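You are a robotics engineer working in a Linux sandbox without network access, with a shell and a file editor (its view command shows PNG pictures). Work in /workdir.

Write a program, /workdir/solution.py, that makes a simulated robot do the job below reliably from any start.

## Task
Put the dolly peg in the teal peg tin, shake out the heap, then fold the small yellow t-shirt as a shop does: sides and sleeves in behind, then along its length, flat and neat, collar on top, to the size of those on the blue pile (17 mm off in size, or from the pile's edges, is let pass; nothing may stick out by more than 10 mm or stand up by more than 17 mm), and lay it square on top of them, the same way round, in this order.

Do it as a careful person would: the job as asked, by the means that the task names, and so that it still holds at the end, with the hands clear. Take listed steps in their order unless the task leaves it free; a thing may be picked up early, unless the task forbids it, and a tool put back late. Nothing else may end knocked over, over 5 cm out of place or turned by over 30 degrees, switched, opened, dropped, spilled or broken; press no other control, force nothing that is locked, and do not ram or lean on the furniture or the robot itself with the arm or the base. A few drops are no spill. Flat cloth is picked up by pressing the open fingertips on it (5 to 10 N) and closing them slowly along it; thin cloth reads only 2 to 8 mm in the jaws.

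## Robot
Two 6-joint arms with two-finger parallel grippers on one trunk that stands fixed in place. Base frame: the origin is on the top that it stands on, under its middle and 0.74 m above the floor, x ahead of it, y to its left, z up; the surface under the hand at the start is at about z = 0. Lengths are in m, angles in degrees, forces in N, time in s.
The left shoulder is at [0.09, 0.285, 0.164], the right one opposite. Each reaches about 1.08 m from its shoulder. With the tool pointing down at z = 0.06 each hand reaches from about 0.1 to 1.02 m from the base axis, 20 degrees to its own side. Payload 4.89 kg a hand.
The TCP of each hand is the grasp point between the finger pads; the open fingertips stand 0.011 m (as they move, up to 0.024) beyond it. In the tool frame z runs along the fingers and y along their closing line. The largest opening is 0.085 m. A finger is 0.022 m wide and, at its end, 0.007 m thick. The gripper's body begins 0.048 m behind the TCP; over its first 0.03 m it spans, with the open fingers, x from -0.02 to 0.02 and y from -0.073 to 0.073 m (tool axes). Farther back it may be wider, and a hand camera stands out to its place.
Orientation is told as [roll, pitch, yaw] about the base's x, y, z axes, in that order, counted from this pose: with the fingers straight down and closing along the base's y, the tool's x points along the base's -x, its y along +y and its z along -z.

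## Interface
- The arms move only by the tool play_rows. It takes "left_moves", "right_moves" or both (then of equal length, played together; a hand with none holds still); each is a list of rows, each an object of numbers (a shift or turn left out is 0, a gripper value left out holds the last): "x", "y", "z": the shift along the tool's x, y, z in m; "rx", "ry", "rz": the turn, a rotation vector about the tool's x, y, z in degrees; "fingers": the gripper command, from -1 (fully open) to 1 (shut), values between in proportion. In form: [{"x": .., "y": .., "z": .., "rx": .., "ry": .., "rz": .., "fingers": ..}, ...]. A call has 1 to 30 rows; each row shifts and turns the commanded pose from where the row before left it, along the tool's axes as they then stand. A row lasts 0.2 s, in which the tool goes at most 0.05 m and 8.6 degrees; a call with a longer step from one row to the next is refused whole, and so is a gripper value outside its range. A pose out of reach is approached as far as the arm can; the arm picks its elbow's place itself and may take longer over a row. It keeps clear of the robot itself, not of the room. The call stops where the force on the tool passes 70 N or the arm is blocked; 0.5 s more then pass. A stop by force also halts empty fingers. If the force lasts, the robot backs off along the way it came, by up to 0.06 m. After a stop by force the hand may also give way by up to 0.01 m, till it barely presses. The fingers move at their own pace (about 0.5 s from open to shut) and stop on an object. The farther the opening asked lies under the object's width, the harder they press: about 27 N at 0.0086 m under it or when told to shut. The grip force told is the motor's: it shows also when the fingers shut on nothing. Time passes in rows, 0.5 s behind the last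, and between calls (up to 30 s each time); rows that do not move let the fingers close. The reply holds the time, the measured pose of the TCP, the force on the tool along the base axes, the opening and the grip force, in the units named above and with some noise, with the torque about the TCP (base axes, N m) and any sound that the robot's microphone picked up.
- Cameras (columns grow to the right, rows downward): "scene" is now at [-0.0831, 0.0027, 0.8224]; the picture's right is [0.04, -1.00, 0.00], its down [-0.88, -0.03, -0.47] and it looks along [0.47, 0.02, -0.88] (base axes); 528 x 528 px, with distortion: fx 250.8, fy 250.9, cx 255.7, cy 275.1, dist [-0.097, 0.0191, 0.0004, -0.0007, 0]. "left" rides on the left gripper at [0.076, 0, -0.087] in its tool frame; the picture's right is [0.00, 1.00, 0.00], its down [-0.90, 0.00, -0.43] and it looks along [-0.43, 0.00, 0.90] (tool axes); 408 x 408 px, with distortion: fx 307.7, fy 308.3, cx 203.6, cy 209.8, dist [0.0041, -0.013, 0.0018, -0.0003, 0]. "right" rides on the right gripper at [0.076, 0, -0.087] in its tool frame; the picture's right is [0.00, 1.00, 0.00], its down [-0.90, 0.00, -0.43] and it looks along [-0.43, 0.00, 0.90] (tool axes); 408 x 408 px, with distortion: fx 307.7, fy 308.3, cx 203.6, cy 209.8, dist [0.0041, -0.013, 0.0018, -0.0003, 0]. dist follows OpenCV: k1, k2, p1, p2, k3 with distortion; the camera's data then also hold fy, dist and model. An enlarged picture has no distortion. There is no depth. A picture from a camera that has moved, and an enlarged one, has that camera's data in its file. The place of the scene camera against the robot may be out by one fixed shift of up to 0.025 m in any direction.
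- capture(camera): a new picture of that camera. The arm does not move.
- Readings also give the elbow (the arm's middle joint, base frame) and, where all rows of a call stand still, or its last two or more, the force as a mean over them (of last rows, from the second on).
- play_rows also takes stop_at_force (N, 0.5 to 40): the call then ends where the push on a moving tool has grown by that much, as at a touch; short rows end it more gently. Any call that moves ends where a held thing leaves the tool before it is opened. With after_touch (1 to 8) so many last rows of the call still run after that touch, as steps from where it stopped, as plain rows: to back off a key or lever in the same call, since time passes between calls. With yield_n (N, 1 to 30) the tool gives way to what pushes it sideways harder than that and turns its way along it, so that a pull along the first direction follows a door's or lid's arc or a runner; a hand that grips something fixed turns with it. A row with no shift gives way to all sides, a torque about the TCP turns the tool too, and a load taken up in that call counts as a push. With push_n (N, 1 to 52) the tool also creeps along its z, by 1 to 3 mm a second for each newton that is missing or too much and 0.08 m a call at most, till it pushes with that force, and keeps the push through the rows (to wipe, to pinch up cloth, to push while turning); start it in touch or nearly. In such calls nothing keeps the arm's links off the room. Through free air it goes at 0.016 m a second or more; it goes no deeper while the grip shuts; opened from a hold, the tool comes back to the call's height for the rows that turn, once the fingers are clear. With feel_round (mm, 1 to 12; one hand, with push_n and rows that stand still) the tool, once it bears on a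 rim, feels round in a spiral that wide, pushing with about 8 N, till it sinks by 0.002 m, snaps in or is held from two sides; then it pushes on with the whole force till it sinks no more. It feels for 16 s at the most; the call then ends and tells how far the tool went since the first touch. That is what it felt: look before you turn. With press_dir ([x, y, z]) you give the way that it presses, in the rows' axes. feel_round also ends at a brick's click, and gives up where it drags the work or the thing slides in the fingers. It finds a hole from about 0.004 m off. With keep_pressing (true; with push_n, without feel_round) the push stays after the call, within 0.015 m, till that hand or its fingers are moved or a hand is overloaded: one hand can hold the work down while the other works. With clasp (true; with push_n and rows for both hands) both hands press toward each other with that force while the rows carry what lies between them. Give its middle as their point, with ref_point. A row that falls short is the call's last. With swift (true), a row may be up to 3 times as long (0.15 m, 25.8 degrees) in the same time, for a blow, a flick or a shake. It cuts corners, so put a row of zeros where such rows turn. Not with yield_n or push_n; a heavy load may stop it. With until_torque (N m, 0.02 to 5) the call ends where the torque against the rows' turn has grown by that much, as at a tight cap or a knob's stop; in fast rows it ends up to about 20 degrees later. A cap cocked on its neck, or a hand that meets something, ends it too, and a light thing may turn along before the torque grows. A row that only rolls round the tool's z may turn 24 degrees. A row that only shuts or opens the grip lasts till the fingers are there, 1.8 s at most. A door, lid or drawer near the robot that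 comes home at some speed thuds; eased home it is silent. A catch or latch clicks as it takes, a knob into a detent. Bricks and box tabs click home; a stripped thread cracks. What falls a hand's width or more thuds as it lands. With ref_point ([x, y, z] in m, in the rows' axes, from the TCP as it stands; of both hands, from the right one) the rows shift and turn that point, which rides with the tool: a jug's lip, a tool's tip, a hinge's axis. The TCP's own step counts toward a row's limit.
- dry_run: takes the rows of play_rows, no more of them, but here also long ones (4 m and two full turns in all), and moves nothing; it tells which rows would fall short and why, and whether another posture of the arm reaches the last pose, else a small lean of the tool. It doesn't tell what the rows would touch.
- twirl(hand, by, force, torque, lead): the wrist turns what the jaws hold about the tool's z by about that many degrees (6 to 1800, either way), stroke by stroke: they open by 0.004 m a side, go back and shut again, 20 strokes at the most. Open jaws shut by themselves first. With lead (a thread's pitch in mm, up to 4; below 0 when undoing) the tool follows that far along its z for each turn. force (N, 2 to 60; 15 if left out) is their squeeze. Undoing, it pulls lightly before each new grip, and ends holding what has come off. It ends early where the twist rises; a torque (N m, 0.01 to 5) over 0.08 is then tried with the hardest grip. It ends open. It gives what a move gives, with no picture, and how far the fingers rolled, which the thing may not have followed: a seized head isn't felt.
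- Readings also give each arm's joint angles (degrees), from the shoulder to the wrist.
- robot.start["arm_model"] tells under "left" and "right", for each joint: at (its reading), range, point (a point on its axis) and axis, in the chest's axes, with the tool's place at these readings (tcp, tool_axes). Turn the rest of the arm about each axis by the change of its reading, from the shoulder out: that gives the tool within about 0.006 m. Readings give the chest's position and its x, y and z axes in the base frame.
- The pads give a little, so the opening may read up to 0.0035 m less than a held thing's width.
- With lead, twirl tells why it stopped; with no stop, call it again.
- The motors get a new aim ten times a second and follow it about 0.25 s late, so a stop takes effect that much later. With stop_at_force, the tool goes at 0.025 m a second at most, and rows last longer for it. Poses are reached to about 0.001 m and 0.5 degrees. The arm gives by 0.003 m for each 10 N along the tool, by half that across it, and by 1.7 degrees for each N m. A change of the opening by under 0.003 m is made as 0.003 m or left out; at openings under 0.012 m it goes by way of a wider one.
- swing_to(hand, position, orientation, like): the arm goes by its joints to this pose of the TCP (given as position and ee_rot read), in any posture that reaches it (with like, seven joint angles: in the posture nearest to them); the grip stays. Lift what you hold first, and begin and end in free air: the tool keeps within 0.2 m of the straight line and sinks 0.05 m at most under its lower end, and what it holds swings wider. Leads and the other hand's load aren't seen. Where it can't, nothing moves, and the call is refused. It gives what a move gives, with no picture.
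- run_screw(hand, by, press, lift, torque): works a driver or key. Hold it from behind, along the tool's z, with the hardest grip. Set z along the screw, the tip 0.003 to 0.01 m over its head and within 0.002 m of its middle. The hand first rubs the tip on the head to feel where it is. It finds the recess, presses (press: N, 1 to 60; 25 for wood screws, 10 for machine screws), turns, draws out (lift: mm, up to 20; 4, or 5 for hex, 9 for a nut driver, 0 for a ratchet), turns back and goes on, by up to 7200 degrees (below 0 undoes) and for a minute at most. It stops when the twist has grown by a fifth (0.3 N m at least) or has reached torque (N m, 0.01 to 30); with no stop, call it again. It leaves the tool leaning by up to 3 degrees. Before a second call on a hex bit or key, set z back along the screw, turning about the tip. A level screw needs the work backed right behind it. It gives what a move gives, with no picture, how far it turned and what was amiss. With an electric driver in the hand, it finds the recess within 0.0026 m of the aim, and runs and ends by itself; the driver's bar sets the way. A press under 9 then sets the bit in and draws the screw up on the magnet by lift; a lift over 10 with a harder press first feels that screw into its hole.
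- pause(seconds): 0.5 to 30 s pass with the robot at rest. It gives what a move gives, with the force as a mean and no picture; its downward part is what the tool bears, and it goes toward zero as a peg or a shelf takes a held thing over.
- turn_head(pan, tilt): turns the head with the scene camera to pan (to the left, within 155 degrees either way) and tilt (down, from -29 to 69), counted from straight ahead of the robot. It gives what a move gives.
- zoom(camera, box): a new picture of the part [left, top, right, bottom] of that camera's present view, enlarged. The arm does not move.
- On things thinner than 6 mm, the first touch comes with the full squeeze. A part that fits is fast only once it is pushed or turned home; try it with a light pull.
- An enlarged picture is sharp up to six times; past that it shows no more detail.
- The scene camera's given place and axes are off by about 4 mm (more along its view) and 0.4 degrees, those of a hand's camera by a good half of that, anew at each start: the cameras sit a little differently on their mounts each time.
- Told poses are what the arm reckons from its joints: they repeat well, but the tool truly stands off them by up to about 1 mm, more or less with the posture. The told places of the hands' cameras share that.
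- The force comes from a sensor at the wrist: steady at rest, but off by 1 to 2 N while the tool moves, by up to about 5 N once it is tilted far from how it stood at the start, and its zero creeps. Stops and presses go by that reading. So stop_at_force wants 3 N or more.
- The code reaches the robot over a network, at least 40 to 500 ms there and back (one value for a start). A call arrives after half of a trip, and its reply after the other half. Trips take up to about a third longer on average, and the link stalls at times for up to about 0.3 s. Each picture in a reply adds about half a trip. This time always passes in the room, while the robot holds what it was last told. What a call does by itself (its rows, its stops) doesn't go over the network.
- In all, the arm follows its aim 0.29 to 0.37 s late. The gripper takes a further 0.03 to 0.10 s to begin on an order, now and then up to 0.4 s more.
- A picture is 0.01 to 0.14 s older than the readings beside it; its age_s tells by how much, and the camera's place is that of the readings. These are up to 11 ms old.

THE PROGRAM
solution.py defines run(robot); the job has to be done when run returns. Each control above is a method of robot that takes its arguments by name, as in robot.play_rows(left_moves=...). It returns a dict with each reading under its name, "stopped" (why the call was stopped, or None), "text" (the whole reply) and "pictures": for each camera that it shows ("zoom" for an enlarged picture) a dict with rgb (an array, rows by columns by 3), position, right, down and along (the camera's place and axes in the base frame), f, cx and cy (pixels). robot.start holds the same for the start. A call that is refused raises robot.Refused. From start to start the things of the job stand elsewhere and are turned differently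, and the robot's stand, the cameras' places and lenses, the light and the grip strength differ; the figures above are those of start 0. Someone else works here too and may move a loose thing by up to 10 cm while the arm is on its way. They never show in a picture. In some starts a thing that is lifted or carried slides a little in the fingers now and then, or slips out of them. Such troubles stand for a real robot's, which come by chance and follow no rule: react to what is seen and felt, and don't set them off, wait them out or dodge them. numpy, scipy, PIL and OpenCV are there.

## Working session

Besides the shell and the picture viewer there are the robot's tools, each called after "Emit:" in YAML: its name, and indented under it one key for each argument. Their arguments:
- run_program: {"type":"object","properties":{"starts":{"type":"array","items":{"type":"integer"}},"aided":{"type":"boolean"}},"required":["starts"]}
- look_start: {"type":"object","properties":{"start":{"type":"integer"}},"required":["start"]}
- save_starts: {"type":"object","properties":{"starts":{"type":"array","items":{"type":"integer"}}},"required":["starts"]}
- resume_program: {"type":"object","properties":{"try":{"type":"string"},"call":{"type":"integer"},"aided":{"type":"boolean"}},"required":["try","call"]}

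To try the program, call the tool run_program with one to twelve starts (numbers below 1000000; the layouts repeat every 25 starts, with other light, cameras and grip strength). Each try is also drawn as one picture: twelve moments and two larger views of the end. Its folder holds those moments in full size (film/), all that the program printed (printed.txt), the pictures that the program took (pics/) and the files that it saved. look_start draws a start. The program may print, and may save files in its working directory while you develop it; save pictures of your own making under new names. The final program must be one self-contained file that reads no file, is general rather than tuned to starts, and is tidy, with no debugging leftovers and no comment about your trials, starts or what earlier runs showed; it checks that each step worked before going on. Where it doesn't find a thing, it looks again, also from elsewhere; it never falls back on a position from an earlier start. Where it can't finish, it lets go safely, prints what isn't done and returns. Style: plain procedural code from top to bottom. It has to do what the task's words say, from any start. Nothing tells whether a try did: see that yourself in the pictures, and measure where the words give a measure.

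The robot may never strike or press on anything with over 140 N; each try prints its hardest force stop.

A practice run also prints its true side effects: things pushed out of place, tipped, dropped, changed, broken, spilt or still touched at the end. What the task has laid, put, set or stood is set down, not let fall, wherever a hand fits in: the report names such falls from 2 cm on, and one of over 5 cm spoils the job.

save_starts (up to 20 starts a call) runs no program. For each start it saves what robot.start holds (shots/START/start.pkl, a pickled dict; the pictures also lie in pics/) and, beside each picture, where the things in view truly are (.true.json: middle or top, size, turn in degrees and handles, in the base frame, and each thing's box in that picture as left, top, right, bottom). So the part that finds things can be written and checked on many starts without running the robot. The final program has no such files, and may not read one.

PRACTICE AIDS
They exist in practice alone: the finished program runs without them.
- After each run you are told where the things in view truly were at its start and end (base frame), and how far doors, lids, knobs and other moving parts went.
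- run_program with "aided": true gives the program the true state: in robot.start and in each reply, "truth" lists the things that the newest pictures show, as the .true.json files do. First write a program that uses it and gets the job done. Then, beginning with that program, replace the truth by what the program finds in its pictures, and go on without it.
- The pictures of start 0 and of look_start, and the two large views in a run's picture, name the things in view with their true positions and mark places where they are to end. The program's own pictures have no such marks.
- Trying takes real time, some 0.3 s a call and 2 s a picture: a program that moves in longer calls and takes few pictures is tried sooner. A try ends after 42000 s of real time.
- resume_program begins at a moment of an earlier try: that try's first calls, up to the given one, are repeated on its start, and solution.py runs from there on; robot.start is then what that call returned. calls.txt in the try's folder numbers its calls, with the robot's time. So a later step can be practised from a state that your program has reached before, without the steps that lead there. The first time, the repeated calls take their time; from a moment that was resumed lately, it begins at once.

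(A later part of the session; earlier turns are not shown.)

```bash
    """Blue to green, green to red and brightness, all 1 on the bare table."""
    white = table_white(view) if white is None else white
    c = (cv2.GaussianBlur(view.astype(np.float32), (0, 0), 0.7) + 3) / (white + 3)
    return c[..., 2] / c[..., 1], c[..., 1] / c[..., 0], c[..., 1]


def largest(mask):
    labels, count = ndimage.label(mask)
    return labels == 1 + np.argmax(np.bincount(labels.ravel())[1:]) if count else mask


def grown(mask, cells):
    return cv2.dilate(mask.astype(np.uint8), cv2.getStructuringElement(cv2.MORPH_ELLIPSE, (2 * cells + 1,) * 2)) > 0


def area(mask):
    return mask.sum() * CELL ** 2


def patches(mask, least):
    """The places of the cells of each patch of the mask that has at least that area."""
    labels, _ = ndimage.label(mask)
    areas = np.bincount(labels.ravel())[1:] * CELL ** 2
    return [to_xy(np.argwhere(labels == 1 + k)) for k in np.nonzero(areas > least)[0]]


def distances_to(*masks):
    """Maps of the distance to each of the masks; below zero inside them."""
    return CELL * np.dstack([ndimage.distance_transform_edt(~m) - ndimage.distance_transform_edt(m) for m in masks])


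def shirt_mask(view, white=None):
    """The largest yellow patch on the table."""
    bg, gr, light = ratios(view, white)
    core = (bg < 0.58) & (gr > 0.66) & (gr < 1.05) & (light > 0.3)
    core[int(to_cell((0.8, 0))[0]):] = False
    core = largest(ndimage.binary_opening(core, iterations=2))
    return ndimage.binary_fill_holes(ndimage.binary_propagation(core, mask=core | (bg < 0.68) & grown(core, 3)))


def pile_mask(view, white=None):
    """The largest blue patch."""
    bg, gr, _ = ratios(view, white)
    return ndimage.binary_fill_holes(largest(ndimage.binary_opening((bg > 1.17) & (gr > 1.2), iterations=2)))


def free_room(pic, mask):
    """Maps of the distance to the nearest thing other than the mask's and to the end of the table in view."""
    view = top_view(pic)
    bg, gr, light = ratios(view)
    bare = (np.abs(bg - 1) < 0.15) & (np.abs(gr - 1) < 0.1) & (light > 0.45)
    bare = largest(ndimage.binary_closing(bare | grown(mask, 6), iterations=2))
    across = bare.sum(1)
    beyond = ndimage.binary_opening(view.max(2) == 0, iterations=2)
    beyond[np.argmax(across) + np.argmax(across[np.argmax(across):] < 0.6 * across.max()):] = True
    labels, _ = ndimage.label(~bare & ~grown(beyond, 12))
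    things = (labels > 0) & (np.bincount(labels.ravel())[labels] * CELL ** 2 > 0.002)
    scale = 1 + 0.02 / pic['position'][2]       # their tops stand nearer to the camera than they seem to
    things |= ndimage.affine_transform(things, [scale, scale], (1 - scale) * to_cell(pic['position'][:2]), order=0)
    return distances_to(things, beyond)


def outline(mask):
    if area(mask) < 0.002:
        raise Trouble('what was looked for is not in the picture')
    contours, _ = cv2.findContours(mask.astype(np.uint8), cv2.RETR_EXTERNAL, cv2.CHAIN_APPROX_NONE)
    return to_xy(max(contours, key=cv2.contourArea)[:, 0, ::-1])


def rim(points, step=0.003):
    """A shape: evenly spaced points of a closed line, and their outward normals."""
    closed = np.vstack([points, points[:1]])
    along = np.r_[0, np.cumsum(np.linalg.norm(np.diff(closed, axis=0), axis=1))]
    p = np.stack([np.interp(np.arange(0, along[-1], step), along, closed[:, k]) for k in (0, 1)], 1)
    if np.sum(p[:, 0] * np.roll(p[:, 1], -1) - p[:, 1] * np.roll(p[:, 0], -1)) < 0:
        p = p[::-1]
    t = np.roll(p, -2, 0) - np.roll(p, 2, 0)
    t /= np.maximum(np.linalg.norm(t, axis=1, keepdims=True), 1e-9)
    return p, np.stack([t[:, 1], -t[:, 0]], 1)


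def joined(half, other):
    """The shape made of one half and the mirror image of another."""
    return rim(np.vstack([half, np.array(other)[::-1] * [-1, 1]]))


def settle_pose(shape, edge, pose):
    """Draws the shape onto the seen edge; gives the pose and how well each of its points lies."""
    (points, normals), (seen, seen_normals) = shape, edge
    tree = spatial.cKDTree(np.c_[seen, 0.02 * seen_normals])
    pose = np.array(pose, float)
    for reach in (0.015, 0.01, 0.007, 0.005, 0.005):
        x, normal = on_table(pose, points), normals @ frame_of(pose)
        gap, j = tree.query(np.c_[x, 0.02 * normal])
        weight = np.exp(-0.25 * (gap / (reach + 0.003)) ** 2) * (gap < 3 * reach + 0.005)
        arm = x - x.mean(0)
        a = np.c_[normal, arm[:, 0] * normal[:, 1] - arm[:, 1] * normal[:, 0]] * weight[:, None]
        b = np.sum((seen[j] - x) * normal, 1) * weight
        dx, dy, turn = np.linalg.solve(a.T @ a + np.diag([0.1, 0.1, 0.002]), a.T @ b)
        arm = pose[:2] - x.mean(0)
        pose += [dx - turn * arm[1], dy + turn * arm[0], np.degrees(turn)]
    gap, _ = tree.query(np.c_[on_table(pose, points), 0.02 * normals @ frame_of(pose)])
    return pose, np.exp(-0.5 * (gap / 0.009) ** 2)


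def find_pose(shape, edge, worth):
    """Best lie of the shape on the seen edge, which may show only a part of it; its points count by their worth."""
    (points, normals), (seen, seen_normals) = shape, edge
    found = []
    for angle in range(0, 360, 6):
        frame = frame_of((0, 0, angle))
        i, j = np.nonzero((normals[::2] @ frame) @ seen_normals[::2].T > 0.93)
        cells = np.round((seen[::2][j] - (points[::2] @ frame)[i] - seen.mean(0)) / 0.008).astype(int) + 100
        votes = np.bincount(np.clip(cells, 0, 199) @ [200, 1], worth[::2][i], 40000).reshape(200, 200)
        votes = cv2.GaussianBlur(votes.astype(np.float32), (0, 0), 1.0)
        best = np.unravel_index(np.argmax(votes), votes.shape)
        found.append((votes[best], np.r_[seen.mean(0) + (np.array(best) - 100) * 0.008, angle]))
    fits = [settle_pose(shape, edge, pose) for _, pose in sorted(found, key=lambda f: -f[0])[:12]]
    return max(fits, key=lambda fit: fit[1] @ worth)


def relief(pics, xy, base):
    """Heights of those places over the base, where two pictures taken side by side show the same weave; else 0."""
    greys = [np.log(pic['rgb'][..., :2].sum(2, dtype=np.float32) + 10) for pic in pics]
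    weaves = [ndimage.gaussian_filter(grey, 1) - ndimage.gaussian_filter(grey, (1, 5)) for grey in greys]
    weaves = [np.clip(weave, -0.015, 0.015) for weave in weaves]
    levels, match = np.arange(-0.004, 0.07, 0.001), []
    for z in levels:
        a, b = (sampled(weave, project(pic, at_height(xy, base + z))) for weave, pic in zip(weaves, pics))
        ab, aa, bb = (cv2.GaussianBlur(product, (0, 0), 2) for product in (a * b, a * a, b * b))
        match.append(cv2.GaussianBlur(ab / np.sqrt(aa * bb + 1e-12), (0, 0), 2.5))
    return np.where(np.max(match, 0) > 0.6, levels[np.argmax(match, 0)], 0)


def viewpoint(xy, height, slant=0.0, reverse=False):
    """Stance whose camera, at that height, sees the place clear of the fingers, slanting away from the robot."""
    s = stance((0, 0), 0, 180 * reverse, OPEN, (slant + (15.0 if reverse else -15.0), 0))
    s[:3] = [xy[0] - height * np.tan(np.radians(slant)), xy[1], height] - tool_axes(s) @ CAMERA_PLACE
    return s


def true_mount(camera, pic, seen, truly):
    """Notes the turn of the camera on its mount that explains why a point was seen elsewhere than it is."""
    axes = np.array([pic[name] for name in CAMERA_AXES])
    rays = [axes @ unit(np.r_[xy, 0] - pic['position']) for xy in (truly, seen)]
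    NOW['mount'][camera] = Rotation.from_rotvec(np.cross(*rays)).as_matrix() @ NOW['mount'].get(camera, np.eye(3))


def trued(pic, camera):
    """The picture with its camera's axes put right."""
    axes = NOW['mount'].get(camera, np.eye(3)) @ np.array([pic[name] for name in CAMERA_AXES])
    return dict(pic, **dict(zip(CAMERA_AXES, axes)))


def picture(robot, camera):
    return trued(heard(robot.capture(camera=camera))['pictures'][camera], camera)


def close_up(robot, camera, pic, point, size):
    """Enlarged picture of a square of that size round the point."""
    half = min(0.5 * size * pic['f'] / np.linalg.norm(np.asarray(point) - pic['position']), len(pic['rgb']) / 2)
    middle = np.clip(project(pic, point), half, len(pic['rgb']) - half)
    box = [int(v) for v in np.r_[middle - half, middle + half]]
    return trued(heard(robot.zoom(camera=camera, box=box))['pictures']['zoom'], camera)


def look_at(robot, hand, xy, size, z, shift=0.0, reverse=False):
    """Enlarged picture of a square of that size from nearly straight above, and the table's colour there."""
    height = min(size + 0.1, 0.62)
    slant = max(0, np.degrees(np.arctan((xy[0] - 0.25 - 0.3 * (0.95 - height)) / height)))
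    travel(robot, {hand: viewpoint(xy + [0, shift], height, slant, reverse)})
    pic = picture(robot, hand)
    return close_up(robot, hand, pic, np.r_[xy, z], size), table_white(top_view(pic))


def clearance(s):
    """How far the fingers and the camera are from the other things on the table, where low enough to meet them."""
    jaws = [(x, y * (s[6] / 2 + out), -back) for x in (-0.011, 0.011) for y in (-1, 1)
            for out, back in ((0.007, 0), (0.02, 0.04), (0.03, 0.06))]
    camera = [(0.105, y, -0.085) for y in (-0.025, 0.025)]
    spots = s[:3] + np.array(jaws + camera) @ tool_axes(s).T
    room = np.where(spots[:, 2] > 0.048, 1, value_at(NOW['room'], spots[:, :2])[:, 0])
    return room.min() if spots[-2:, 2].min() > 0.008 else -1
EOF
cat > f2.py <<'EOF'


# ---------------------------------------------------------------- the peg

PILE_TOP = 0.042
PEG_LENGTH, PEG_WIDTH = 0.099, 0.016
TIN_SIZE, TIN_HEIGHT = np.array([0.075, 0.135]), 0.04
TIN = rim(TIN_SIZE / 2 * [(1, 1), (-1, 1), (-1, -1), (1, -1)])
PEG_VIEWS = (((0.06, -0.13), 0.4, -10), ((0.08, -0.06), 0.42, -22), ((0.06, -0.2), 0.4, -10), ((0.2, -0.2), 0.55, 0))


def wood_patches(pic, z, brightness, least):
    bg, gr, light = ratios(top_view(pic, z))
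    wood = ndimage.binary_opening((bg < 0.87) & (bg > 0.5) & (gr < 1.0) & (light > brightness))
    return patches(ndimage.binary_closing(wood, iterations=2), least)


def teal_places(pic):
    bg, gr, light = ratios(top_view(pic, 0.7 * TIN_HEIGHT))
    teal = ndimage.binary_opening((gr > 1.4) & (bg < 1.12) & (bg > 0.75) & (light > 0.05), iterations=2)
    return np.vstack(patches(teal, 0.0004) + [np.zeros((0, 2))])


def find_peg(pic, z):
    """Middle and direction of the peg, if it lies at that height; else None."""
    for brightness in (0.4, 0.55, 0.7):
        for points in wood_patches(pic, z, brightness, 0.0007):
            middle, size, angle = cv2.minAreaRect(points.astype(np.float32))
            miss = np.sort(size) + CELL - [PEG_WIDTH, PEG_LENGTH]
            if np.abs(miss).max() < 0.01 and len(points) * CELL ** 2 > 0.65 * size[0] * size[1]:
                return np.r_[middle, z], angle + 90 * (size[1] > size[0])
    return None


def find_tin(pic):
    """Pose of the tin: its middle and the direction of its length that points to the robot's left; or None."""
    teal = teal_places(pic)
    if len(teal) * CELL ** 2 < 0.004:
        return None
    hull = cv2.convexHull(teal.astype(np.float32))[:, 0].astype(float)
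    pose, good = find_pose(TIN, rim(hull), np.ones(len(TIN[0])))
    return np.r_[pose[:2], pose[2] % 180] if good.mean() > 0.5 else None


def share_within(tin, points, margin):
    """The share of the points that lie within the tin's outline."""
    return (np.abs(on_thing(tin, points)) < TIN_SIZE / 2 + margin).all(1).mean() if len(points) else 0


def look_for_peg(robot):
    """The tin and the peg, or no peg if it lies in the tin; the room beside the tin and the pile is noted."""
    for view in PEG_VIEWS:
        travel(robot, {'right': viewpoint(*view)})
        pic = picture(robot, 'right')
        tin = find_tin(pic)
        if tin is None:
            continue
        if any(share_within(tin, points, 0) > 0.95 for points in wood_patches(pic, 0.012, 0.15, 0.0005)):
            return tin, None
        things = (np.abs(on_thing(tin, to_xy(np.stack(np.indices(MAP_SHAPE), -1)))) < TIN_SIZE / 2).all(2)
        pile, peg = pile_mask(top_view(pic, 0.033)), find_peg(pic, PILE_TOP + PEG_WIDTH / 2)
        if not peg or not value_at(pile, peg[0][:2]):
            things, peg = things | pile, find_peg(pic, PEG_WIDTH / 2)
        if peg:
            NOW['room'] = distances_to(things)
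            return tin, peg
    raise Trouble('the peg or its tin is nowhere to be seen')


def carried(grip, rest):
    """The peg's way: up, out from the mast and the table's edge, and round."""
    out = varied(grip, [max(grip[0], rest[0]) + 0.04, (grip[1] + rest[1]) / 2], 0.11, width=0)
    return [varied(grip, z=0.1, width=0), out, varied(rest, z=0.1, width=0)]


def grips_along(peg, pitch, offset):
    """Stances that hold the peg level, so far from its middle; the hand leans along it, clear of the robot."""
    middle, angle = peg
    along = angle + 180 * (heading(angle) @ [1, -0.3] < 0)
    return [leaning(middle[:2] + offset * heading(yaw), middle[2] - 0.003 + 0.0002 * abs(roll), yaw, pitch, roll, 0.036)
            for yaw in (along, along + 180) for roll in (0, 10, -10, 18)]


def plan_for_peg(robot, peg, tin):
    """Stances that hold the peg where it lies and in the tin, and how far from its middle; None if there is no room."""
    for pitch, offset in ((22, 0.012), (22, 0.02), (10, 0.02), (0, 0.022), (32, 0.026)):
        rests = [leaning(tin[:2] + offset * heading(yaw), 0.009, yaw, pitch, roll, 0)
                 for yaw in (tin[2], tin[2] + 180) for roll in (0, 10, -10, 18)]
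        for grip in grips_along(peg, pitch, offset):
            grip = grip if clearance(grip) > 0.007 else varied(grip, width=0.027)
            if clearance(grip) > 0.004 and in_reach(robot, {'right': [varied(grip, z=0.11), grip]}):
                for rest in rests:
                    if in_reach(robot, {'right': carried(grip, rest) + [rest]}):
                        return grip, rest, offset
    return None


def plan_for_drag(robot, peg):
    """A stance on top of the peg, and a shift away from the tin, the pile, the mast and the table's edge."""
    body = peg[0][:2] + np.linspace(-0.5, 0.5, 7)[:, None] * PEG_LENGTH * heading(peg[1])
    shifts = 0.035 * heading(np.arange(0, 360, 20)).T
    later = body + np.multiply.outer((0.5, 1), shifts)[:, :, None]
    gaps = [value_at(NOW['room'], later)[..., 0], np.linalg.norm(later, axis=3) - 0.04, later[..., 0] + 0.08]
    room = np.min(gaps, (0, 3)).sum(0)
    for pitch, offset in ((22, 0.004), (10, 0.01), (28, 0.022), (38, 0.032), (48, 0.036)):
        for grip in grips_along(peg, pitch, offset):
            on = varied(grip, z=grip[2] + 0.014, width=0)
            way = [varied(on, z=0.1), on]
            if clearance(on) > -0.002 and in_reach(robot, {'right': way}):
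                for shift in shifts[np.argsort(-room)[:4]]:
                    if in_reach(robot, {'right': way + [varied(s, s[:2] + shift) for s in way[::-1]]}):
                        return on, shift
    raise Trouble('the hand cannot reach the peg')


def drag(robot, on, shift):
    """Feels for what lies under the stance and, if it is at that height, presses on it and draws it along."""
    travel(robot, {'right': varied(on, z=on[2] + 0.03)}, 0.11)
    move(robot, {'right': [varied(on, z=on[2] - 0.006)]}, stop_at_force=3)
    start = standing('right')
    if NOW['reply']['stopped'] and start[2] < on[2] + 0.009:
        down = tool_axes(start).T @ [0, 0, -1]
        move(robot, {'right': [varied(start, start[:2] + shift)]}, step=0.005,
             push_n=4, press_dir=down.tolist(), stop_at_force=15)
    move(robot, {'right': [varied(standing('right'), z=0.1)]})


def holds_peg():
    return NOW['reply']['right_finger_force'] > 5 and 0.005 < opening('right') < PEG_WIDTH + 0.006


def take_peg(robot, peg, grip):
    """Grips the peg, if it still lies there when the hand is over it and nothing is in the fingers' way."""
    travel(robot, {'right': varied(grip, z=grip[2] + 0.1)})
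    again = find_peg(picture(robot, 'right'), peg[0][2])
    if not again or np.linalg.norm(again[0] - peg[0]) > 0.01 or abs(wrapped(2 * (again[1] - peg[1]))) > 12:
        raise Trouble('the peg is no longer where it was seen')
    grip = varied(grip, grip[:2] + again[0][:2] - peg[0][:2])
    move(robot, {'right': [varied(grip, z=max(grip[2], TIN_HEIGHT) + 0.01)]})
    move(robot, {'right': [grip]}, stop_at_force=5)
    if standing('right')[2] < grip[2] + 0.005:
        move(robot, {'right': [varied(standing('right'), width=0)]})
    if not holds_peg():
        raise Trouble('the peg is not in the fingers')


def allow_for_slide(pic, rest, offset):
    """The stance shifted by as much as the end of the peg shows it to have slid in the fingers."""
    hand = standing('right')
    line = np.r_[hand[:2], bearing(-np.cross(tool_axes(hand)[:, 1], [0, 0, -1]))]
    uv = on_thing(line, np.vstack(wood_patches(pic, hand[2] + 0.003, 0.15, 0.00004) + [np.zeros((0, 2))]))
    reach = uv[np.abs(uv[:, 0]) < 0.009, 1]
    slide = reach.max() - PEG_LENGTH / 2 - offset if len(reach) else 0
    return varied(rest, rest[:2] + np.clip(slide, -0.06, 0.025) * heading(line[2]))


def set_peg_down(robot, rest, anyway):
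    """Lowers the peg till it is there or touches something, and lets it go if it is there."""
    move(robot, {'right': [varied(rest, z=0.07, width=0)]})
    move(robot, {'right': [varied(rest, width=0)]}, stop_at_force=3)
    free = varied(standing('right'), width=0.028)
    if anyway or free[2] < rest[2] + 0.015:
        move(robot, {'right': [free, free, varied(free, z=0.11)]}, step=0.025)


def carry_peg(robot, tin, grip, rest, offset):
    """Lays the held peg in the tin; where the tin has gone or the peg does not go in, it is laid back."""
    move(robot, {'right': carried(grip, rest)}, step=0.03)
    pic = picture(robot, 'right')
    if share_within(tin, teal_places(pic), 0.012) > 0.93:
        set_peg_down(robot, allow_for_slide(pic, rest, offset), anyway=False)
    if holds_peg():
        move(robot, {'right': [varied(standing('right'), z=0.1)] + carried(grip, rest)[1::-1]}, step=0.03)
        set_peg_down(robot, allow_for_slide(picture(robot, 'right'), grip, offset), anyway=True)


def put_peg_away(robot):
    """Works on the peg till it is seen in the tin; one that the fingers cannot get round is drawn clear first."""
    for _ in range(10):
        tin, peg = look_for_peg(robot)
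        if not peg:
            return
        try:
            plan = plan_for_peg(robot, peg, tin)
            if plan:
                take_peg(robot, peg, plan[0])
                carry_peg(robot, tin, *plan)
            else:
                drag(robot, *plan_for_drag(robot, peg))
        except (Trouble, robot.Refused) as trouble:
            print('Putting the peg away: %s.' % trouble)
            if holds_peg():
                set_peg_down(robot, varied(standing('right'), z=0.006), anyway=True)
    raise Trouble('the peg is not in the tin')


# ---------------------------------------------------------------- seeing the shirt

# Half of the shirt's outline as (u, v): neck, collar, shoulder, sleeve, armpit and hem; and its shapes as it is folded.
LENGTH, HALF_BODY = 0.428, 0.153
FOLDED_WIDTH, FOLDED_LENGTH = 0.189, 0.229
HALF_SHIRT = [(0.012, 0.012), (0.033, 0.008), (0.052, 0.0), (0.064, 0.013), (0.133, 0.045), (0.19, 0.08),
              (0.243, 0.12), (0.19, 0.195), (HALF_BODY, 0.183), (HALF_BODY, LENGTH)]
SHOULDER = np.array(HALF_SHIRT[4])
HALF_STRIP = HALF_SHIRT[:4] + [(FOLDED_WIDTH / 2, 0.027), (FOLDED_WIDTH / 2, LENGTH)]
HALF_PACKET = HALF_STRIP[:5] + [(FOLDED_WIDTH / 2, FOLDED_LENGTH)]
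SHIRT, STRIP, PACKET = (joined(half, half) for half in (HALF_SHIRT, HALF_STRIP, HALF_PACKET))
FOLDED_ONCE = {1: joined(HALF_STRIP, HALF_SHIRT), -1: joined(HALF_SHIRT, HALF_STRIP)}

OVERVIEW = (0.445, 0.0), 0.63, 18
HEAP_VIEWS = (('left', (0.2, 0.17)), ('left', (0.42, 0)), ('right', (0.25, -0.25)), ('right', (0.45, -0.4)),
              ('left', (0.4, 0.35)))
PILE_VIEWS = ((0.22, -0.21), (0.3, -0.35), (0.3, -0.05))


def find_heap(robot):
    """The place where the shirt is widest."""
    for hand, xy in HEAP_VIEWS:
        travel(robot, {hand: viewpoint(xy, 0.52, 8)})
        mask = shirt_mask(top_view(picture(robot, hand), 0.03))
        if area(mask) > 0.008:
            depth = ndimage.distance_transform_edt(mask)
            cells = np.argwhere(depth > 0.6 * depth.max())
            return to_xy(cells[np.argmin(np.linalg.norm(cells - cells.mean(0), axis=1))])
    raise Trouble('the shirt is nowhere to be seen')


def survey(robot, others=None):
    """Picture of the work place from above, with the shirt's mask; the room round it is noted."""
    travel(robot, {'left': viewpoint(*OVERVIEW), **(others or {})})
    pic = picture(robot, 'left')
    mask = shirt_mask(top_view(pic))
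    NOW['room'] = free_room(pic, mask)
    return pic, mask


def true_camera(robot, pic, mask):
    """Sees the shirt from the same place with the camera upside down: half of the difference is the mount's error."""
    seen = to_xy(np.argwhere(mask)).mean(0)
    move(robot, {'left': [viewpoint(*OVERVIEW, reverse=True)]})
    middle = (seen + to_xy(np.argwhere(shirt_mask(top_view(picture(robot, 'left'))))).mean(0)) / 2
    if np.linalg.norm(middle - seen) < 0.012:
        true_mount('left', pic, seen, middle)


def fitted(shape, mask):
    """Pose of a shirt's shape on the mask, how well each of its points lies and how well all of it does."""
    u, v = np.abs(shape[0]).T
    worth = np.where(v < 0.21, np.where((u < 0.075) & (v < 0.1), 2.0, 1.0), 0.45)
    pose, good = find_pose(shape, rim(outline(mask)), worth)
    return pose, good, good @ worth / worth.sum()


def parts(good, side):
    """How well the parts of the open shirt's outline lie, with those of one side."""
    u, v = SHIRT[0].T * [[side], [1]]
    where = {'neck': (np.abs(u) < 0.07) & (v < 0.03),
             'shoulder': (u > 0.07) & (u < 0.135) & (v < 0.06),
             'sleeve': u > 0.16,
             'flank': (u > 0.15) & (v > 0.2) & (v < 0.42),
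             'hem': (v > 0.425) & (u > 0)}
    return {name: float(good[points].mean()) for name, points in where.items()}


def misfit(shape, pose, mask):
    """The widest gap between the shirt's outline and the shape's."""
    gaps = spatial.distance.cdist(on_thing(pose, outline(mask)), shape[0])
    return max(gaps.min(0).max(), gaps.min(1).max())


def edges_of(pose, mask, levels, axis=1):
    """Least and greatest u of the cloth at each level of v; with axis 0 the other way round."""
    uv = on_thing(pose, outline(mask))
    found = [uv[np.abs(uv[:, axis] - level) < 0.004, 1 - axis] for level in levels]
    if not all(len(crossing) for crossing in found):
        raise Trouble('a part of the shirt is not where it should be')
    return np.array([(crossing.min(), crossing.max()) for crossing in found])


def corners_of(mask):
    return cv2.approxPolyDP(cv2.convexHull(outline(mask).astype(np.float32)), 0.012, True)[:, 0].astype(float)


def hem_corner(pose, mask, side):
    edge = outline(mask)
    return edge[np.argmax(on_thing(pose, edge) @ [side, 1])]


def spot_within(mask, corner):
    """A place to pinch just inside a corner of the cloth."""
    points = to_xy(np.argwhere(mask))
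    return corner + 0.018 * unit(points[np.linalg.norm(points - corner, axis=1) < 0.035].mean(0) - corner)


def farthest(points, others):
    """The one of the points that lies farthest from the others and leaves room for the fingers."""
    gaps = np.min([np.linalg.norm(points - other, axis=1) for other in others], 0)
    return points[np.argmax(gaps - (value_at(NOW['room'], points) < [0.045, 0.025]).any(1))]


def side_to_take(pose, good, score, mask):
    """The side whose shoulder and hem's corner both lie free, or 0; the collar has to lie toward the left hand."""
    found = [(0, 0)]
    for side in (1, -1):
        fit, corner = parts(good, side), on_thing(pose, hem_corner(pose, mask, side)) * [side, 1]
        known = score > 0.42 or score > 0.36 and fit['neck'] > 0.4
        if known and -15 < wrapped(pose[2]) < 165 and 0.04 < corner[0] < 0.22 and 0.3 < corner[1] < 0.47:
            found.append((fit['shoulder'] + fit['sleeve'], side))
    return max(found)[1]


def front_shows(robot, pic, pose):
    """Whether the seam of a deep neckline runs below the back of the collar; arcs are tried on a map in mm."""
    zoom = close_up(robot, 'left', pic, np.r_[on_table(pose, (0, 0.04)), 0], 0.2)
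    uv = np.stack(np.mgrid[-90:90, 0:110], -1) / 1000
    shade = np.log(sampled(zoom['rgb'], project(zoom, at_height(on_table(pose, uv), 0.004)))[..., :2].sum(2) + 10.0)
    uu, mixed, vv = (ndimage.gaussian_filter(shade - shade.mean(), 1.3, order) for order in ((2, 0), (1, 1), (0, 2)))
    grain = np.median(np.abs(uu[40:140, 35:]) + np.abs(vv[40:140, 35:]))
    shift, half, depth, skew = (a.reshape(-1, 1) for a in np.mgrid[-8:9:2, 45:66:3, 30:90:1.5, -12:13:4])
    t = np.linspace(-0.85, 0.85, 60)
    drop = (1 - t ** 2) ** 0.7
    u, v = 90 + shift + half * t + skew * drop, 14 + depth * drop
    du, dv = np.gradient(u, axis=1), np.gradient(v, axis=1)
    i, j = np.round(u).astype(int), np.round(v).astype(int)
    dark = (uu[i, j] * dv ** 2 - 2 * mixed[i, j] * du * dv + vv[i, j] * du ** 2) / (du ** 2 + dv ** 2) / grain
    return np.clip(dark, -1, 5).reshape(-1, 3, 20).mean(2).min(1).max() > 1.2


def examine(robot, shape, pose, z):
    """Looks closely at the cloth that should lie as the shape, about so high; gives its pose and its mask."""
    points = on_table(pose, shape[0])
    zoom, white = look_at(robot, 'left', (points.max(0) + points.min(0)) / 2, np.ptp(points, axis=0).max() + 0.09, z)
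    mask = shirt_mask(top_view(zoom, z), white)
    found = fitted(shape, mask)[0]
    if abs(wrapped(found[2] - pose[2])) > 30:
        found = settle_pose(shape, rim(outline(mask)), pose)[0]
    return found, mask


def find_pile(robot):
    """Pose of the top shirt of the pile: the mean of two views with the camera either way up."""
    for xy in PILE_VIEWS:
        travel(robot, {'right': viewpoint(xy, 0.48)})
        mask = pile_mask(top_view(picture(robot, 'right'), 0.033))
        if area(mask) < 0.02:
            continue
        fits = []
        for reverse in (True, False):
            zoom, white = look_at(robot, 'right', outline(mask).mean(0), 0.32, 0.033, reverse=reverse)
            fits.append(fitted(PACKET, pile_mask(top_view(zoom, 0.033), white)))
        first, second = fits[0][0], fits[1][0]
        change = np.r_[second[:2] - first[:2], wrapped(second[2] - first[2])]
        if min(fit[2] for fit in fits) > 0.6 and (np.abs(change) < [0.015, 0.015, 5]).all():
            pose = first + change / 2
            true_mount('right', zoom, *(on_table(p, (0, FOLDED_LENGTH / 2)) for p in (second, pose)))
            return np.r_[pose[:2], wrapped(pose[2])]
    raise Trouble('the blue pile is nowhere to be seen')


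def bulges(pics, mask):
    """How far the shirt on the pile stands over its usual height at most, and the places that do, highest first."""
    box = ndimage.find_objects(mask.astype(int))[0]
    xy = to_xy(np.stack(np.mgrid[box], -1))
    heights = np.where(ndimage.binary_erosion(mask, iterations=4)[box], relief(pics, xy, PILE_TOP), 0)
    rise = ndimage.grey_opening(heights, 8) - np.median(heights[heights > 0])
    highest, spots = rise.max(), []
    rise[~ndimage.binary_erosion(mask, iterations=9)[box]] = 0
    while rise.max() > 0.007 and len(spots) < 6:
        spots.append(xy.reshape(-1, 2)[np.argmax(rise)])
        rise[np.linalg.norm(xy - spots[-1], axis=2) < 0.04] = 0
    return highest, spots


def inspect_pile(robot, pile):
    """How far the shirt's four edges lie outside the pile's, how far it stands up, and where it bulges."""
    middle, z = on_table(pile, (0, FOLDED_LENGTH / 2)), PILE_TOP + 0.016
    (zoom, white), (other, _) = (look_at(robot, 'right', middle, 0.34, z, shift) for shift in (0, -0.1))
    view = top_view(zoom, z)
    mask = shirt_mask(view, white)
    if misfit(PACKET, pile, mask) > 0.035 or area(pile_mask(view, white)) > 0.008:
        raise Trouble('the shirt does not lie square on the pile')
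    uv = on_thing(pile, outline(mask))
    edges = np.r_[[-FOLDED_WIDTH / 2, 0] - uv.min(0), uv.max(0) - [FOLDED_WIDTH / 2, FOLDED_LENGTH]]
    return edges, *bulges([zoom, other], mask)
EOF
cat > f3.py <<'EOF'


# ---------------------------------------------------------------- holding cloth

ONE_PLY, TWO_PLIES, MANY_PLIES = 0.0012, 0.0027, 0.0045     # what the jaws read at least when they hold as much
EVENLY = np.zeros(2)                                        # a pinch in which both fingers move
MIDDLE = np.array([0.47, 0.0])                              # of the free part of the table


def holds(hand):
    return opening(hand) > ONE_PLY


def check_hold(*hands):
    if not all(holds(hand) for hand in hands):
        raise Trouble('the cloth is not in the fingers')


def slide_of(s, still):
    """How far the hand goes along its closing line as it shuts, so that the finger on that side stands still."""
    return 0.5 * s[6] * np.round(tool_axes(s)[:2, 1] @ still)


def poised(s, still, thickness):
    """The open hand just over the cloth, before a pinch that is to end at the stance."""
    line, start = tool_axes(s)[:, 1], s.copy()
    start[:3] += [0, 0, max(thickness, (s[6] + 0.007) * abs(line[2])) + 0.005] - slide_of(s, still) * line
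    return start


def pinch_rows(hand, s, still, thickness, curl):
    """Rows that bring the open hand down on the cloth and close it slowly, while it leans over by the curl."""
    miss = tool_axes(s).T @ (poised(s, still, thickness) - standing(hand))[:3] + [0, 0, 0.005]
    slide = float(slide_of(s, still) / 4)
    closing = row_between(s, varied(s, lean=s[4:6] + curl / 3 * still)) + [0, slide, 0, 0, 0, 0]
    rows = [dict(zip('xyz', miss.tolist())), {'z': 0.0}, {'z': 0.0}, {'z': 0.0}, {'y': slide}]
    rows += [dict(as_row(closing), fingers=fingers(s[6] * part)) for part in (0.75, 0.5, 0.25)]
    return rows + [{'fingers': 1.0}]


def pinch(robot, grips, others=None, thickness=0.003, least=ONE_PLY, curl=0):
    """Presses the open fingertips on the cloth and closes them along it, till each hand has at least so much of it.

    A grip is a stance and a direction: the finger on that side stays on the stance's place and the other one
    comes to it, so that the cloth on that side is not pulled along."""
    travel(robot, {**(others or {}), **{hand: poised(*grip, thickness) for hand, grip in grips.items()}})
    for _ in range(3):
        rows = {hand: pinch_rows(hand, *grip, thickness, curl) for hand, grip in grips.items()}
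        stopped = play(robot, rows, push_n=7)['stopped']
        shut = {hand: varied(s, width=0) for hand, (s, _) in grips.items()}
        NOW['aim'].update(shut)
        move(robot, {hand: [varied(s, z=s[2] + 0.012)] for hand, s in shut.items()})
        grips = {hand: (varied(s, s[:2] + 0.004 * still, width=s[6] + 0.008), still)
                 for hand, (s, still) in grips.items() if stopped or opening(hand) < least}
        if not grips:
            return
        starts = {hand: poised(*grip, thickness) for hand, grip in grips.items()}
        move(robot, {hand: [varied(standing(hand), z=s[2] - 0.004, width=0.02), varied(s, z=s[2] - 0.004), s]
                     for hand, s in starts.items()})
    raise Trouble('the fingers do not get hold of the cloth')


def stroked(way, onward, length=0.036):
    """The way, and then: the fingers open, stroke the cloth that they held out flat, and rise."""
    last = varied(way[-1], width=0.03)
    away = varied(last, last[:2] + length * onward, last[2] + 0.001, lean=last[4:6] - onward * (onward @ last[4:6]))
    return way + [last, last, away, varied(away, z=away[2] + 0.04)]


def put_down(robot, ways, step):
    """Follows ways that end with open fingers, and makes sure that the cloth was held until they opened."""
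    held = sum(s[6] == 0 for s in ways['left'])
    move(robot, {hand: way[:held] for hand, way in ways.items()}, step=step)
    check_hold(*HANDS)
    move(robot, {hand: way[held:] for hand, way in ways.items()}, step=0.025)


def let_go(robot):
    """Lowers what the hands hold, from up high onto the free part of the table, and opens them."""
    heard(robot.pause(seconds=0.5))
    shut = {hand: varied(standing(hand), width=0) for hand in HANDS if opening(hand) < 0.02}
    if not shut:
        return
    middle = np.mean([s[:3] for s in shut.values()], 0)
    shift = (MIDDLE - middle[:2]) * (middle[2] > 0.1)
    try:
        move(robot, {hand: [varied(s, s[:2] + shift)] for hand, s in shut.items()})
        move(robot, {hand: [varied(s, s[:2] + shift, min(s[2], 0.025))] for hand, s in shut.items()}, stop_at_force=5)
    except Trouble as trouble:
        print('While letting go: %s.' % trouble)
    play(robot, {hand: [{'fingers': fingers(0.05)}] for hand in shut})
    NOW['aim'].clear()


def bar(middle, z, line, lean=(0.0, 0.0), splay=0.0):
    """The taut line between the hands: its middle, height and direction to the left hand, and how the hands lean.

    They lean together by the lean, and apart by the splay. A route is a list of bars."""
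    return np.array([middle[0], middle[1], z, line, lean[0], lean[1], splay], float)


def end_of(b, hand, span):
    """The stance of a hand at its end of a bar of that length."""
    pitch, roll = SIDE[hand] * b[6] - b[4:6] @ heading(b[3]), b[4:6] @ heading(b[3] + 90)
    xy, z = b[:2] + SIDE[hand] * span / 2 * heading(b[3]), b[2] + 0.011 * np.sin(np.radians(abs(pitch)))
    return leaning(xy, z, b[3], pitch, roll, 0)


def turned(ways, turns):
    return {hand: [varied(s, yaw=s[3] + turns[hand]) for s in way] for hand, way in ways.items()}


def ways_along(route, span, turns=None):
    return turned({hand: [end_of(b, hand, span) for b in route] for hand in HANDS}, turns or dict.fromkeys(HANDS, 0))


def easy_turns(ways):
    """Turns of the hands against the line that point their cameras apart, if the wrists allow it."""
    turns = {'left': 180, 'right': 0}
    for hand, way in turned(ways, turns).items():
        rolls = np.unwrap([wrist_roll(hand, s) for s in way], period=360)
        turns[hand] += 180 * (np.abs(rolls).max() > 160)
    return turns


def all_in_reach(robot, ways, width=0.04, still=EVENLY):
    """Whether the hands can pinch at the start of their ways and follow them, clear of the other things."""
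    ways = {hand: over(hand, poised(varied(way[0], width=width), still, 0)) + way for hand, way in ways.items()}
    return all(clearance(s) > -0.009 for way in ways.values() for s in way[2:]) and in_reach(robot, ways)


def line_between(spots):
    """Middle, direction and length of the line between the spots of the two hands."""
    gap = spots['left'] - spots['right']
    return (spots['left'] + spots['right']) / 2, (bearing(gap) + 90) % 360 - 90, np.linalg.norm(gap)


def left_first(a, b):
    """Whether the first of two spots is the one for the left hand."""
    outward = sum(unit((a + b) / 2 - ARM_BASE[hand]) for hand in HANDS)
    return wrapped(bearing(a - b) - bearing(outward)) > 0


def shared_out(pair, to_left):
    return dict(zip(HANDS, pair if to_left else pair[::-1]))


def places(points, angles, ample, handled, beside=()):
    """For each direction of the collar the pose in which the cloth's points have most room, the best first.

    More room than is ample does not count. The handled points are kept within the reach of both arms;
    the points beside the cloth are where fingers will go."""
    middles = np.stack(np.mgrid[0.36:0.62:0.005, -0.2:0.18:0.005], -1).reshape(-1, 2)
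    found = []
    for rank, angle in enumerate(angles):
        necks, frame = middles + LENGTH / 2 * heading(angle), frame_of((0, 0, angle))
        clear = value_at(NOW['room'], necks[:, None] + points @ frame).min((1, 2))
        for point in beside:
            clear = np.minimum(clear, value_at(NOW['room'], necks + point @ frame)[:, 0])
        reach = np.linalg.norm(np.abs(necks[:, None] + handled @ frame) - ARM_BASE['right'], axis=2).max(1)
        scores = (np.minimum(clear, ample) - 0.05 * np.linalg.norm(middles - MIDDLE, axis=1) - 0.002 * rank
                  - 0.3 * np.maximum(reach - 0.785, 0))
        if clear[np.argmax(scores)] > -0.01:
            found.append((scores.max(), np.r_[necks[np.argmax(scores)], angle]))
    return [pose for _, pose in sorted(found, key=lambda f: -f[0])]


def plan_trail(robot, spots, layings, depth, longest, leans):
    """The first of the layings that the arms can do, with the routes up and down and the turns of the hands.

    A laying is the shirt's pose to be, the middle of the line between the hands at the end and the way that it goes."""
    middle, line, _ = line_between(spots)
    for target, end, onward in layings:
        angles = np.linspace(line, target[2], 2 + int(abs(line - target[2]) // 35))[1:]
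        rise = [bar(middle, 0.0, line), bar(middle, 0.06, line), bar((middle + MIDDLE) / 2, 0.65 * depth, line)]
        rise += [bar(MIDDLE, depth + 0.01, angle) for angle in angles]
        for lean in leans:
            path = ((depth + 0.02, depth, 25), (depth - 0.08, depth - 0.11, 25),
                    (0.015, 0.028, lean), (0, 0.028, lean), (0, 0.012, lean))
            fall = [bar(end - back * onward, z, target[2], -by * onward) for back, z, by in path]
            turns = easy_turns(ways_along(rise + fall, longest))
            ways = ways_along(rise[:1] + rise[2:] + fall[:2] + fall[-1:], longest + 0.01, turns)
            if all_in_reach(robot, {hand: stroked(way, onward, 0.055) for hand, way in ways.items()}):
                return target, onward, rise, fall, turns
    raise Trouble('the hands cannot reach all the way with the shirt')


def trail_out(robot, spots, layings, depth, longest=None, leans=(25, 8), holding=None):
    """Pinches the shirt at two spots, lifts it by the line between them and trails it out; gives the pose aimed at.

    It hangs so deep. Where a longest span is given it is drawn taut first. A hand may be holding its spot already."""
    span = line_between(spots)[2]
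    target, onward, rise, fall, turns = plan_trail(robot, spots, layings, depth, longest or span, leans)
    width, least = (0.04, ONE_PLY) if longest else (0.046, TWO_PLIES)
    grips = {hand: (varied(way[0], width=width), EVENLY)
             for hand, way in ways_along(rise, span, turns).items() if hand not in (holding or {})}
    pinch(robot, grips, holding, least=least)
    move(robot, ways_along(rise[1:], span, turns))
    check_hold(*HANDS)
    if longest:
        move(robot, ways_along(rise[-1:], longest + 0.04, turns), step=0.005, stop_at_force=3)
        span = np.linalg.norm((standing('left') - standing('right'))[:2]) - 0.01
    else:
        span += 0.004
    put_down(robot, {hand: stroked(way, onward, 0.045) for hand, way in ways_along(fall, span, turns).items()}, 0.045)
    return target


def fold_over(robot, edges, goals, inward, width, gap, thickness, landing, least, curl=0):
    """Takes two places on the cloth's edge from outside and carries them over to their goals.

    The fingers open so wide, and the outer ones begin a gap beyond the edge.
    The thickness is the cloth's there, the landing its height at the goals."""
    to_left = left_first(*edges)
    hand_side = np.sign(wrapped(bearing(edges[0] - edges[1]) - bearing(inward))) * (1 if to_left else -1)
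    line, tilt = bearing(inward) + 90 * hand_side, np.degrees(thickness / width)
    splays = (0, 10, 18) if np.linalg.norm(edges[0] - edges[1]) > 0.2 else (6, 12, 18, 26)
    for splay, heel in sorted(itertools.product(splays, (0, 8, -8, 16, -16)), key=lambda c: c[0] + abs(c[1])):
        ways = {}
        for hand, (edge, goal) in shared_out(list(zip(edges, goals)), to_left).items():
            start, end = edge + (width - gap) * inward, goal - (width - gap) * inward
            radius = np.linalg.norm(end - start) / 2
            arc = ((0, 0, tilt), (0.05, 0.25 * radius + 0.008, tilt), (0.5, 0.85 * radius + landing / 2, 0),
                   (0.9, 0.25 * radius + landing + 0.006, -25), (1, landing + 0.008, -25))
            route = [bar(start + part * (end - start), z, line, lean * inward + heel * heading(line), splay)
                     for part, z, lean in arc]
            ways[hand] = stroked([end_of(b, hand, 0) for b in route], inward)
        ways = turned(ways, easy_turns(ways))
        if all_in_reach(robot, ways, width + 0.016, inward):
            break
    else:
        raise Trouble('the hands cannot reach all the way through the fold')
    grips = {hand: (varied(way[0], width=width), inward) for hand, way in ways.items()}
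    pinch(robot, grips, thickness=thickness, least=least, curl=curl)
    put_down(robot, {hand: way[1:] for hand, way in ways.items()}, 0.03)


# ---------------------------------------------------------------- opening the shirt

TIME_FOR_TRIES = 1250       # no new beginning is made with the shirt after so many seconds
SPREAD = rim(np.array([(-0.03, -0.04), (0.27, 0.09), (0.27, 0.34), (-0.03, 0.47)]))     # a shirt laid out by two ends


def shake_out(robot):
    """Takes the top of the heap, shakes it out and trails it over the free part of the table."""
    spot = find_heap(robot)
    hand = 'left' if spot[1] > -0.05 else 'right'
    first, second, rise, fall = {'left': (0.08, 0.26, (0.5, 0.14), (0.52, -0.3)),
                                 'right': (0.1, 0.4, (0.53, -0.3), (0.52, 0.14))}[hand]
    travel(robot, {hand: stance(spot, first, 0, 0.04)}, 0.14)
    for z in (0.07, 0.052, 0.034, 0):
        move(robot, {hand: [stance(spot, z, 0, 0.04)]}, stop_at_force=3)
        if NOW['reply']['stopped'] or not z:
            pinch(robot, {hand: (varied(standing(hand), width=0.04), EVENLY)})
        else:
            move(robot, {hand: [stance(spot, z, 0, 0)]})
        if holds(hand):
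            break
    high, end = stance(rise, 0.47, 0, 0), stance(fall, 0.012, 0, 0)
    move(robot, {hand: [stance(spot + 0.04 * unit(MIDDLE - spot), second, 0, 0), high]})
    bobs = [varied(high, z=high[2] + bob) for bob in (-0.08, -0.08, 0.01, 0.01, -0.08, -0.08, 0, 0)]
    move(robot, {hand: bobs}, step=0.14, swift=True)
    check_hold(hand)
    move(robot, {hand: [end, varied(end, width=0.05)]})


def hang_out(robot, spot, direction):
    """Lets the shirt hang from one spot in the right hand and trails it across the table; gives the hand's stance."""
    grip = stance(spot, 0, easy_yaw('right', spot, direction), 0.04)
    pinch(robot, {'right': (grip, EVENLY)})
    high, held = stance((0.47, 0.09), 0.53, 90, 0, (12, 15)), stance((0.55, -0.53), 0.05, 90, 0)
    half_up = varied(grip, (grip[:2] + high[:2]) / 2, 0.22, width=0)
    move(robot, {'right': [half_up, high, varied(high, (0.515, 0.03), 0.5), held]})
    check_hold('right')
    return held


def spread(robot, mask, corner, hang_first):
    """Lays the shirt out between a corner and the end farthest from it; tells whether it was hung out first."""
    far = farthest(corners_of(mask), [corner])
    pair, holding = (spot_within(mask, far), spot_within(mask, corner)), None
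    if np.linalg.norm(far - corner) > 0.43 and not hang_first:
        spots = shared_out(pair, left_first(*pair))
    else:
        held = hang_out(robot, pair[1], bearing(pair[1] - corner))
        holding = {'right': held}
        _, mask = survey(robot, holding)
        spots = {'left': spot_within(mask, farthest(outline(mask), [held[:2]])), 'right': held[:2]}
    targets = places(SPREAD[0][::6], (148, 142, 154, 135), 0.02, np.array([(0.15, LENGTH / 2)]))
    layings = [(t, on_table(t, (0, LENGTH / 2)), -frame_of(t)[0]) for t in targets]
    trail_out(robot, spots, layings, depth=0.29, longest=0.49, leans=(5,), holding=holding)
    return holding is not None


def lay_open(robot, pose, mask, side, flip):
    """Lifts the shirt by the shoulder and the hem's corner of one side and trails it out, turned over if asked."""
    edge = outline(mask)
    top = edge[np.argmin(np.linalg.norm(edge - on_table(pose, SHOULDER * [side, 1]), axis=1))]
    spots = {'left': top + 0.018 * frame_of(pose)[1], 'right': spot_within(mask, hem_corner(pose, mask, side))}
    held = -side if flip else side
    points = SHIRT[0][held * SHIRT[0][:, 0] < 0.18][::6]
    targets = places(points, (110, 100, 120, 90, 130, 80), 0.04, np.array([(0, LENGTH / 2)]))
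    layings = [(t, on_table(t, (held * 0.128, 0.235)), held * frame_of(t)[0]) for t in targets]
    trail_out(robot, spots, layings, depth=0.385, longest=0.38)


def open_up(robot, heaped):
    """Works on the shirt till it lies open and flat, front up; gives its pose, its mask and a side that lies free."""
    opened, setbacks, hung = 0, 0, True
    while NOW['reply']['time_s'] < TIME_FOR_TRIES:
        try:
            if heaped or setbacks > 1:
                shake_out(robot)
            released = [standing(hand)[:2] for hand in HANDS]
            pic, mask = survey(robot)
            heaped = area(mask) < 0.02
            if heaped:
                continue
            if 'left' not in NOW['mount']:
                true_camera(robot, pic, mask)
            pose, good, score = fitted(SHIRT, mask)
            side = 0 if setbacks == 1 else side_to_take(pose, good, score, mask)
            if side:
                front = front_shows(robot, pic, pose)
                flat = area(mask) > 0.115 and min(parts(good, side).values()) > max(0.8 - 0.12 * opened, 0.3)
                if opened and front and flat:
                    return *examine(robot, SHIRT, pose, 0.004), side
                lay_open(robot, pose, mask, side, flip=not front)
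                opened += 1
            else:
                hung = spread(robot, mask, farthest(corners_of(mask), released), hang_first=not hung)
            setbacks = 0
        except (Trouble, robot.Refused) as trouble:
            print('Opening the shirt: %s.' % trouble)
            let_go(robot)
            setbacks += 1
    raise Trouble('the shirt does not come to lie open')


# ---------------------------------------------------------------- folding the shirt

# Where fingers will go beside the shirt for the later folds, as (u, v).
FINGER_ROOM = np.array([(-0.15, 0.026), (-0.15, 0.066), (-0.145, 0.125), (-0.15, 0.39), (-0.15, 0.435), (0.29, 0.105),
                        (0.29, 0.135), (0.19, 0.41), (0.095, -0.03), (-0.095, -0.03), (0.09, 0.46), (-0.09, 0.46)])
HEM_GOAL = 0.052            # from the collar's tips to where the hem is laid


def fold_first_side(robot, pose, mask, side):
    """Lifts the open shirt, front up, along one fold, so that this side drops behind, and trails it out front down."""
    half = FOLDED_WIDTH / 2 - 0.0025
    corner = on_thing(pose, hem_corner(pose, mask, side))
    spots = {'left': on_table(pose, (side * half, 0.046)),
             'right': on_table(pose, corner - [side * (HALF_BODY - half + 0.007), 0.015])}
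    targets = places(FOLDED_ONCE[-side][0][::6], (125, 135, 115, 145, 105, 155), 0.025,
                     handled=STRIP[0][::6], beside=FINGER_ROOM * [side, 1])
    layings = [(t, on_table(t, (-side * (half - 0.02), 0.229)), -side * frame_of(t)[0]) for t in targets]
    return trail_out(robot, spots, layings, depth=0.335)


def fold_second_side(robot, pose, mask, side):
    """Folds the open side over by its sleeve and its hem's corner, to the pile's width from the first fold."""
    levels = np.arange(0.05, 0.41, 0.02)
    first = np.polyfit(levels, edges_of(pose, mask, levels)[:, int(side < 0)], 1)
    uv = on_thing(pose, outline(mask))
    hem = on_thing(pose, hem_corner(pose, mask, side))[1] - 0.016
    spots = np.array([uv[np.argmax(side * uv[:, 0])], (edges_of(pose, mask, [hem])[0, int(side > 0)], hem)])
    creases = np.polyval(first, spots[:, 1]) + side * (FOLDED_WIDTH - np.array([0.009, 0.02]))
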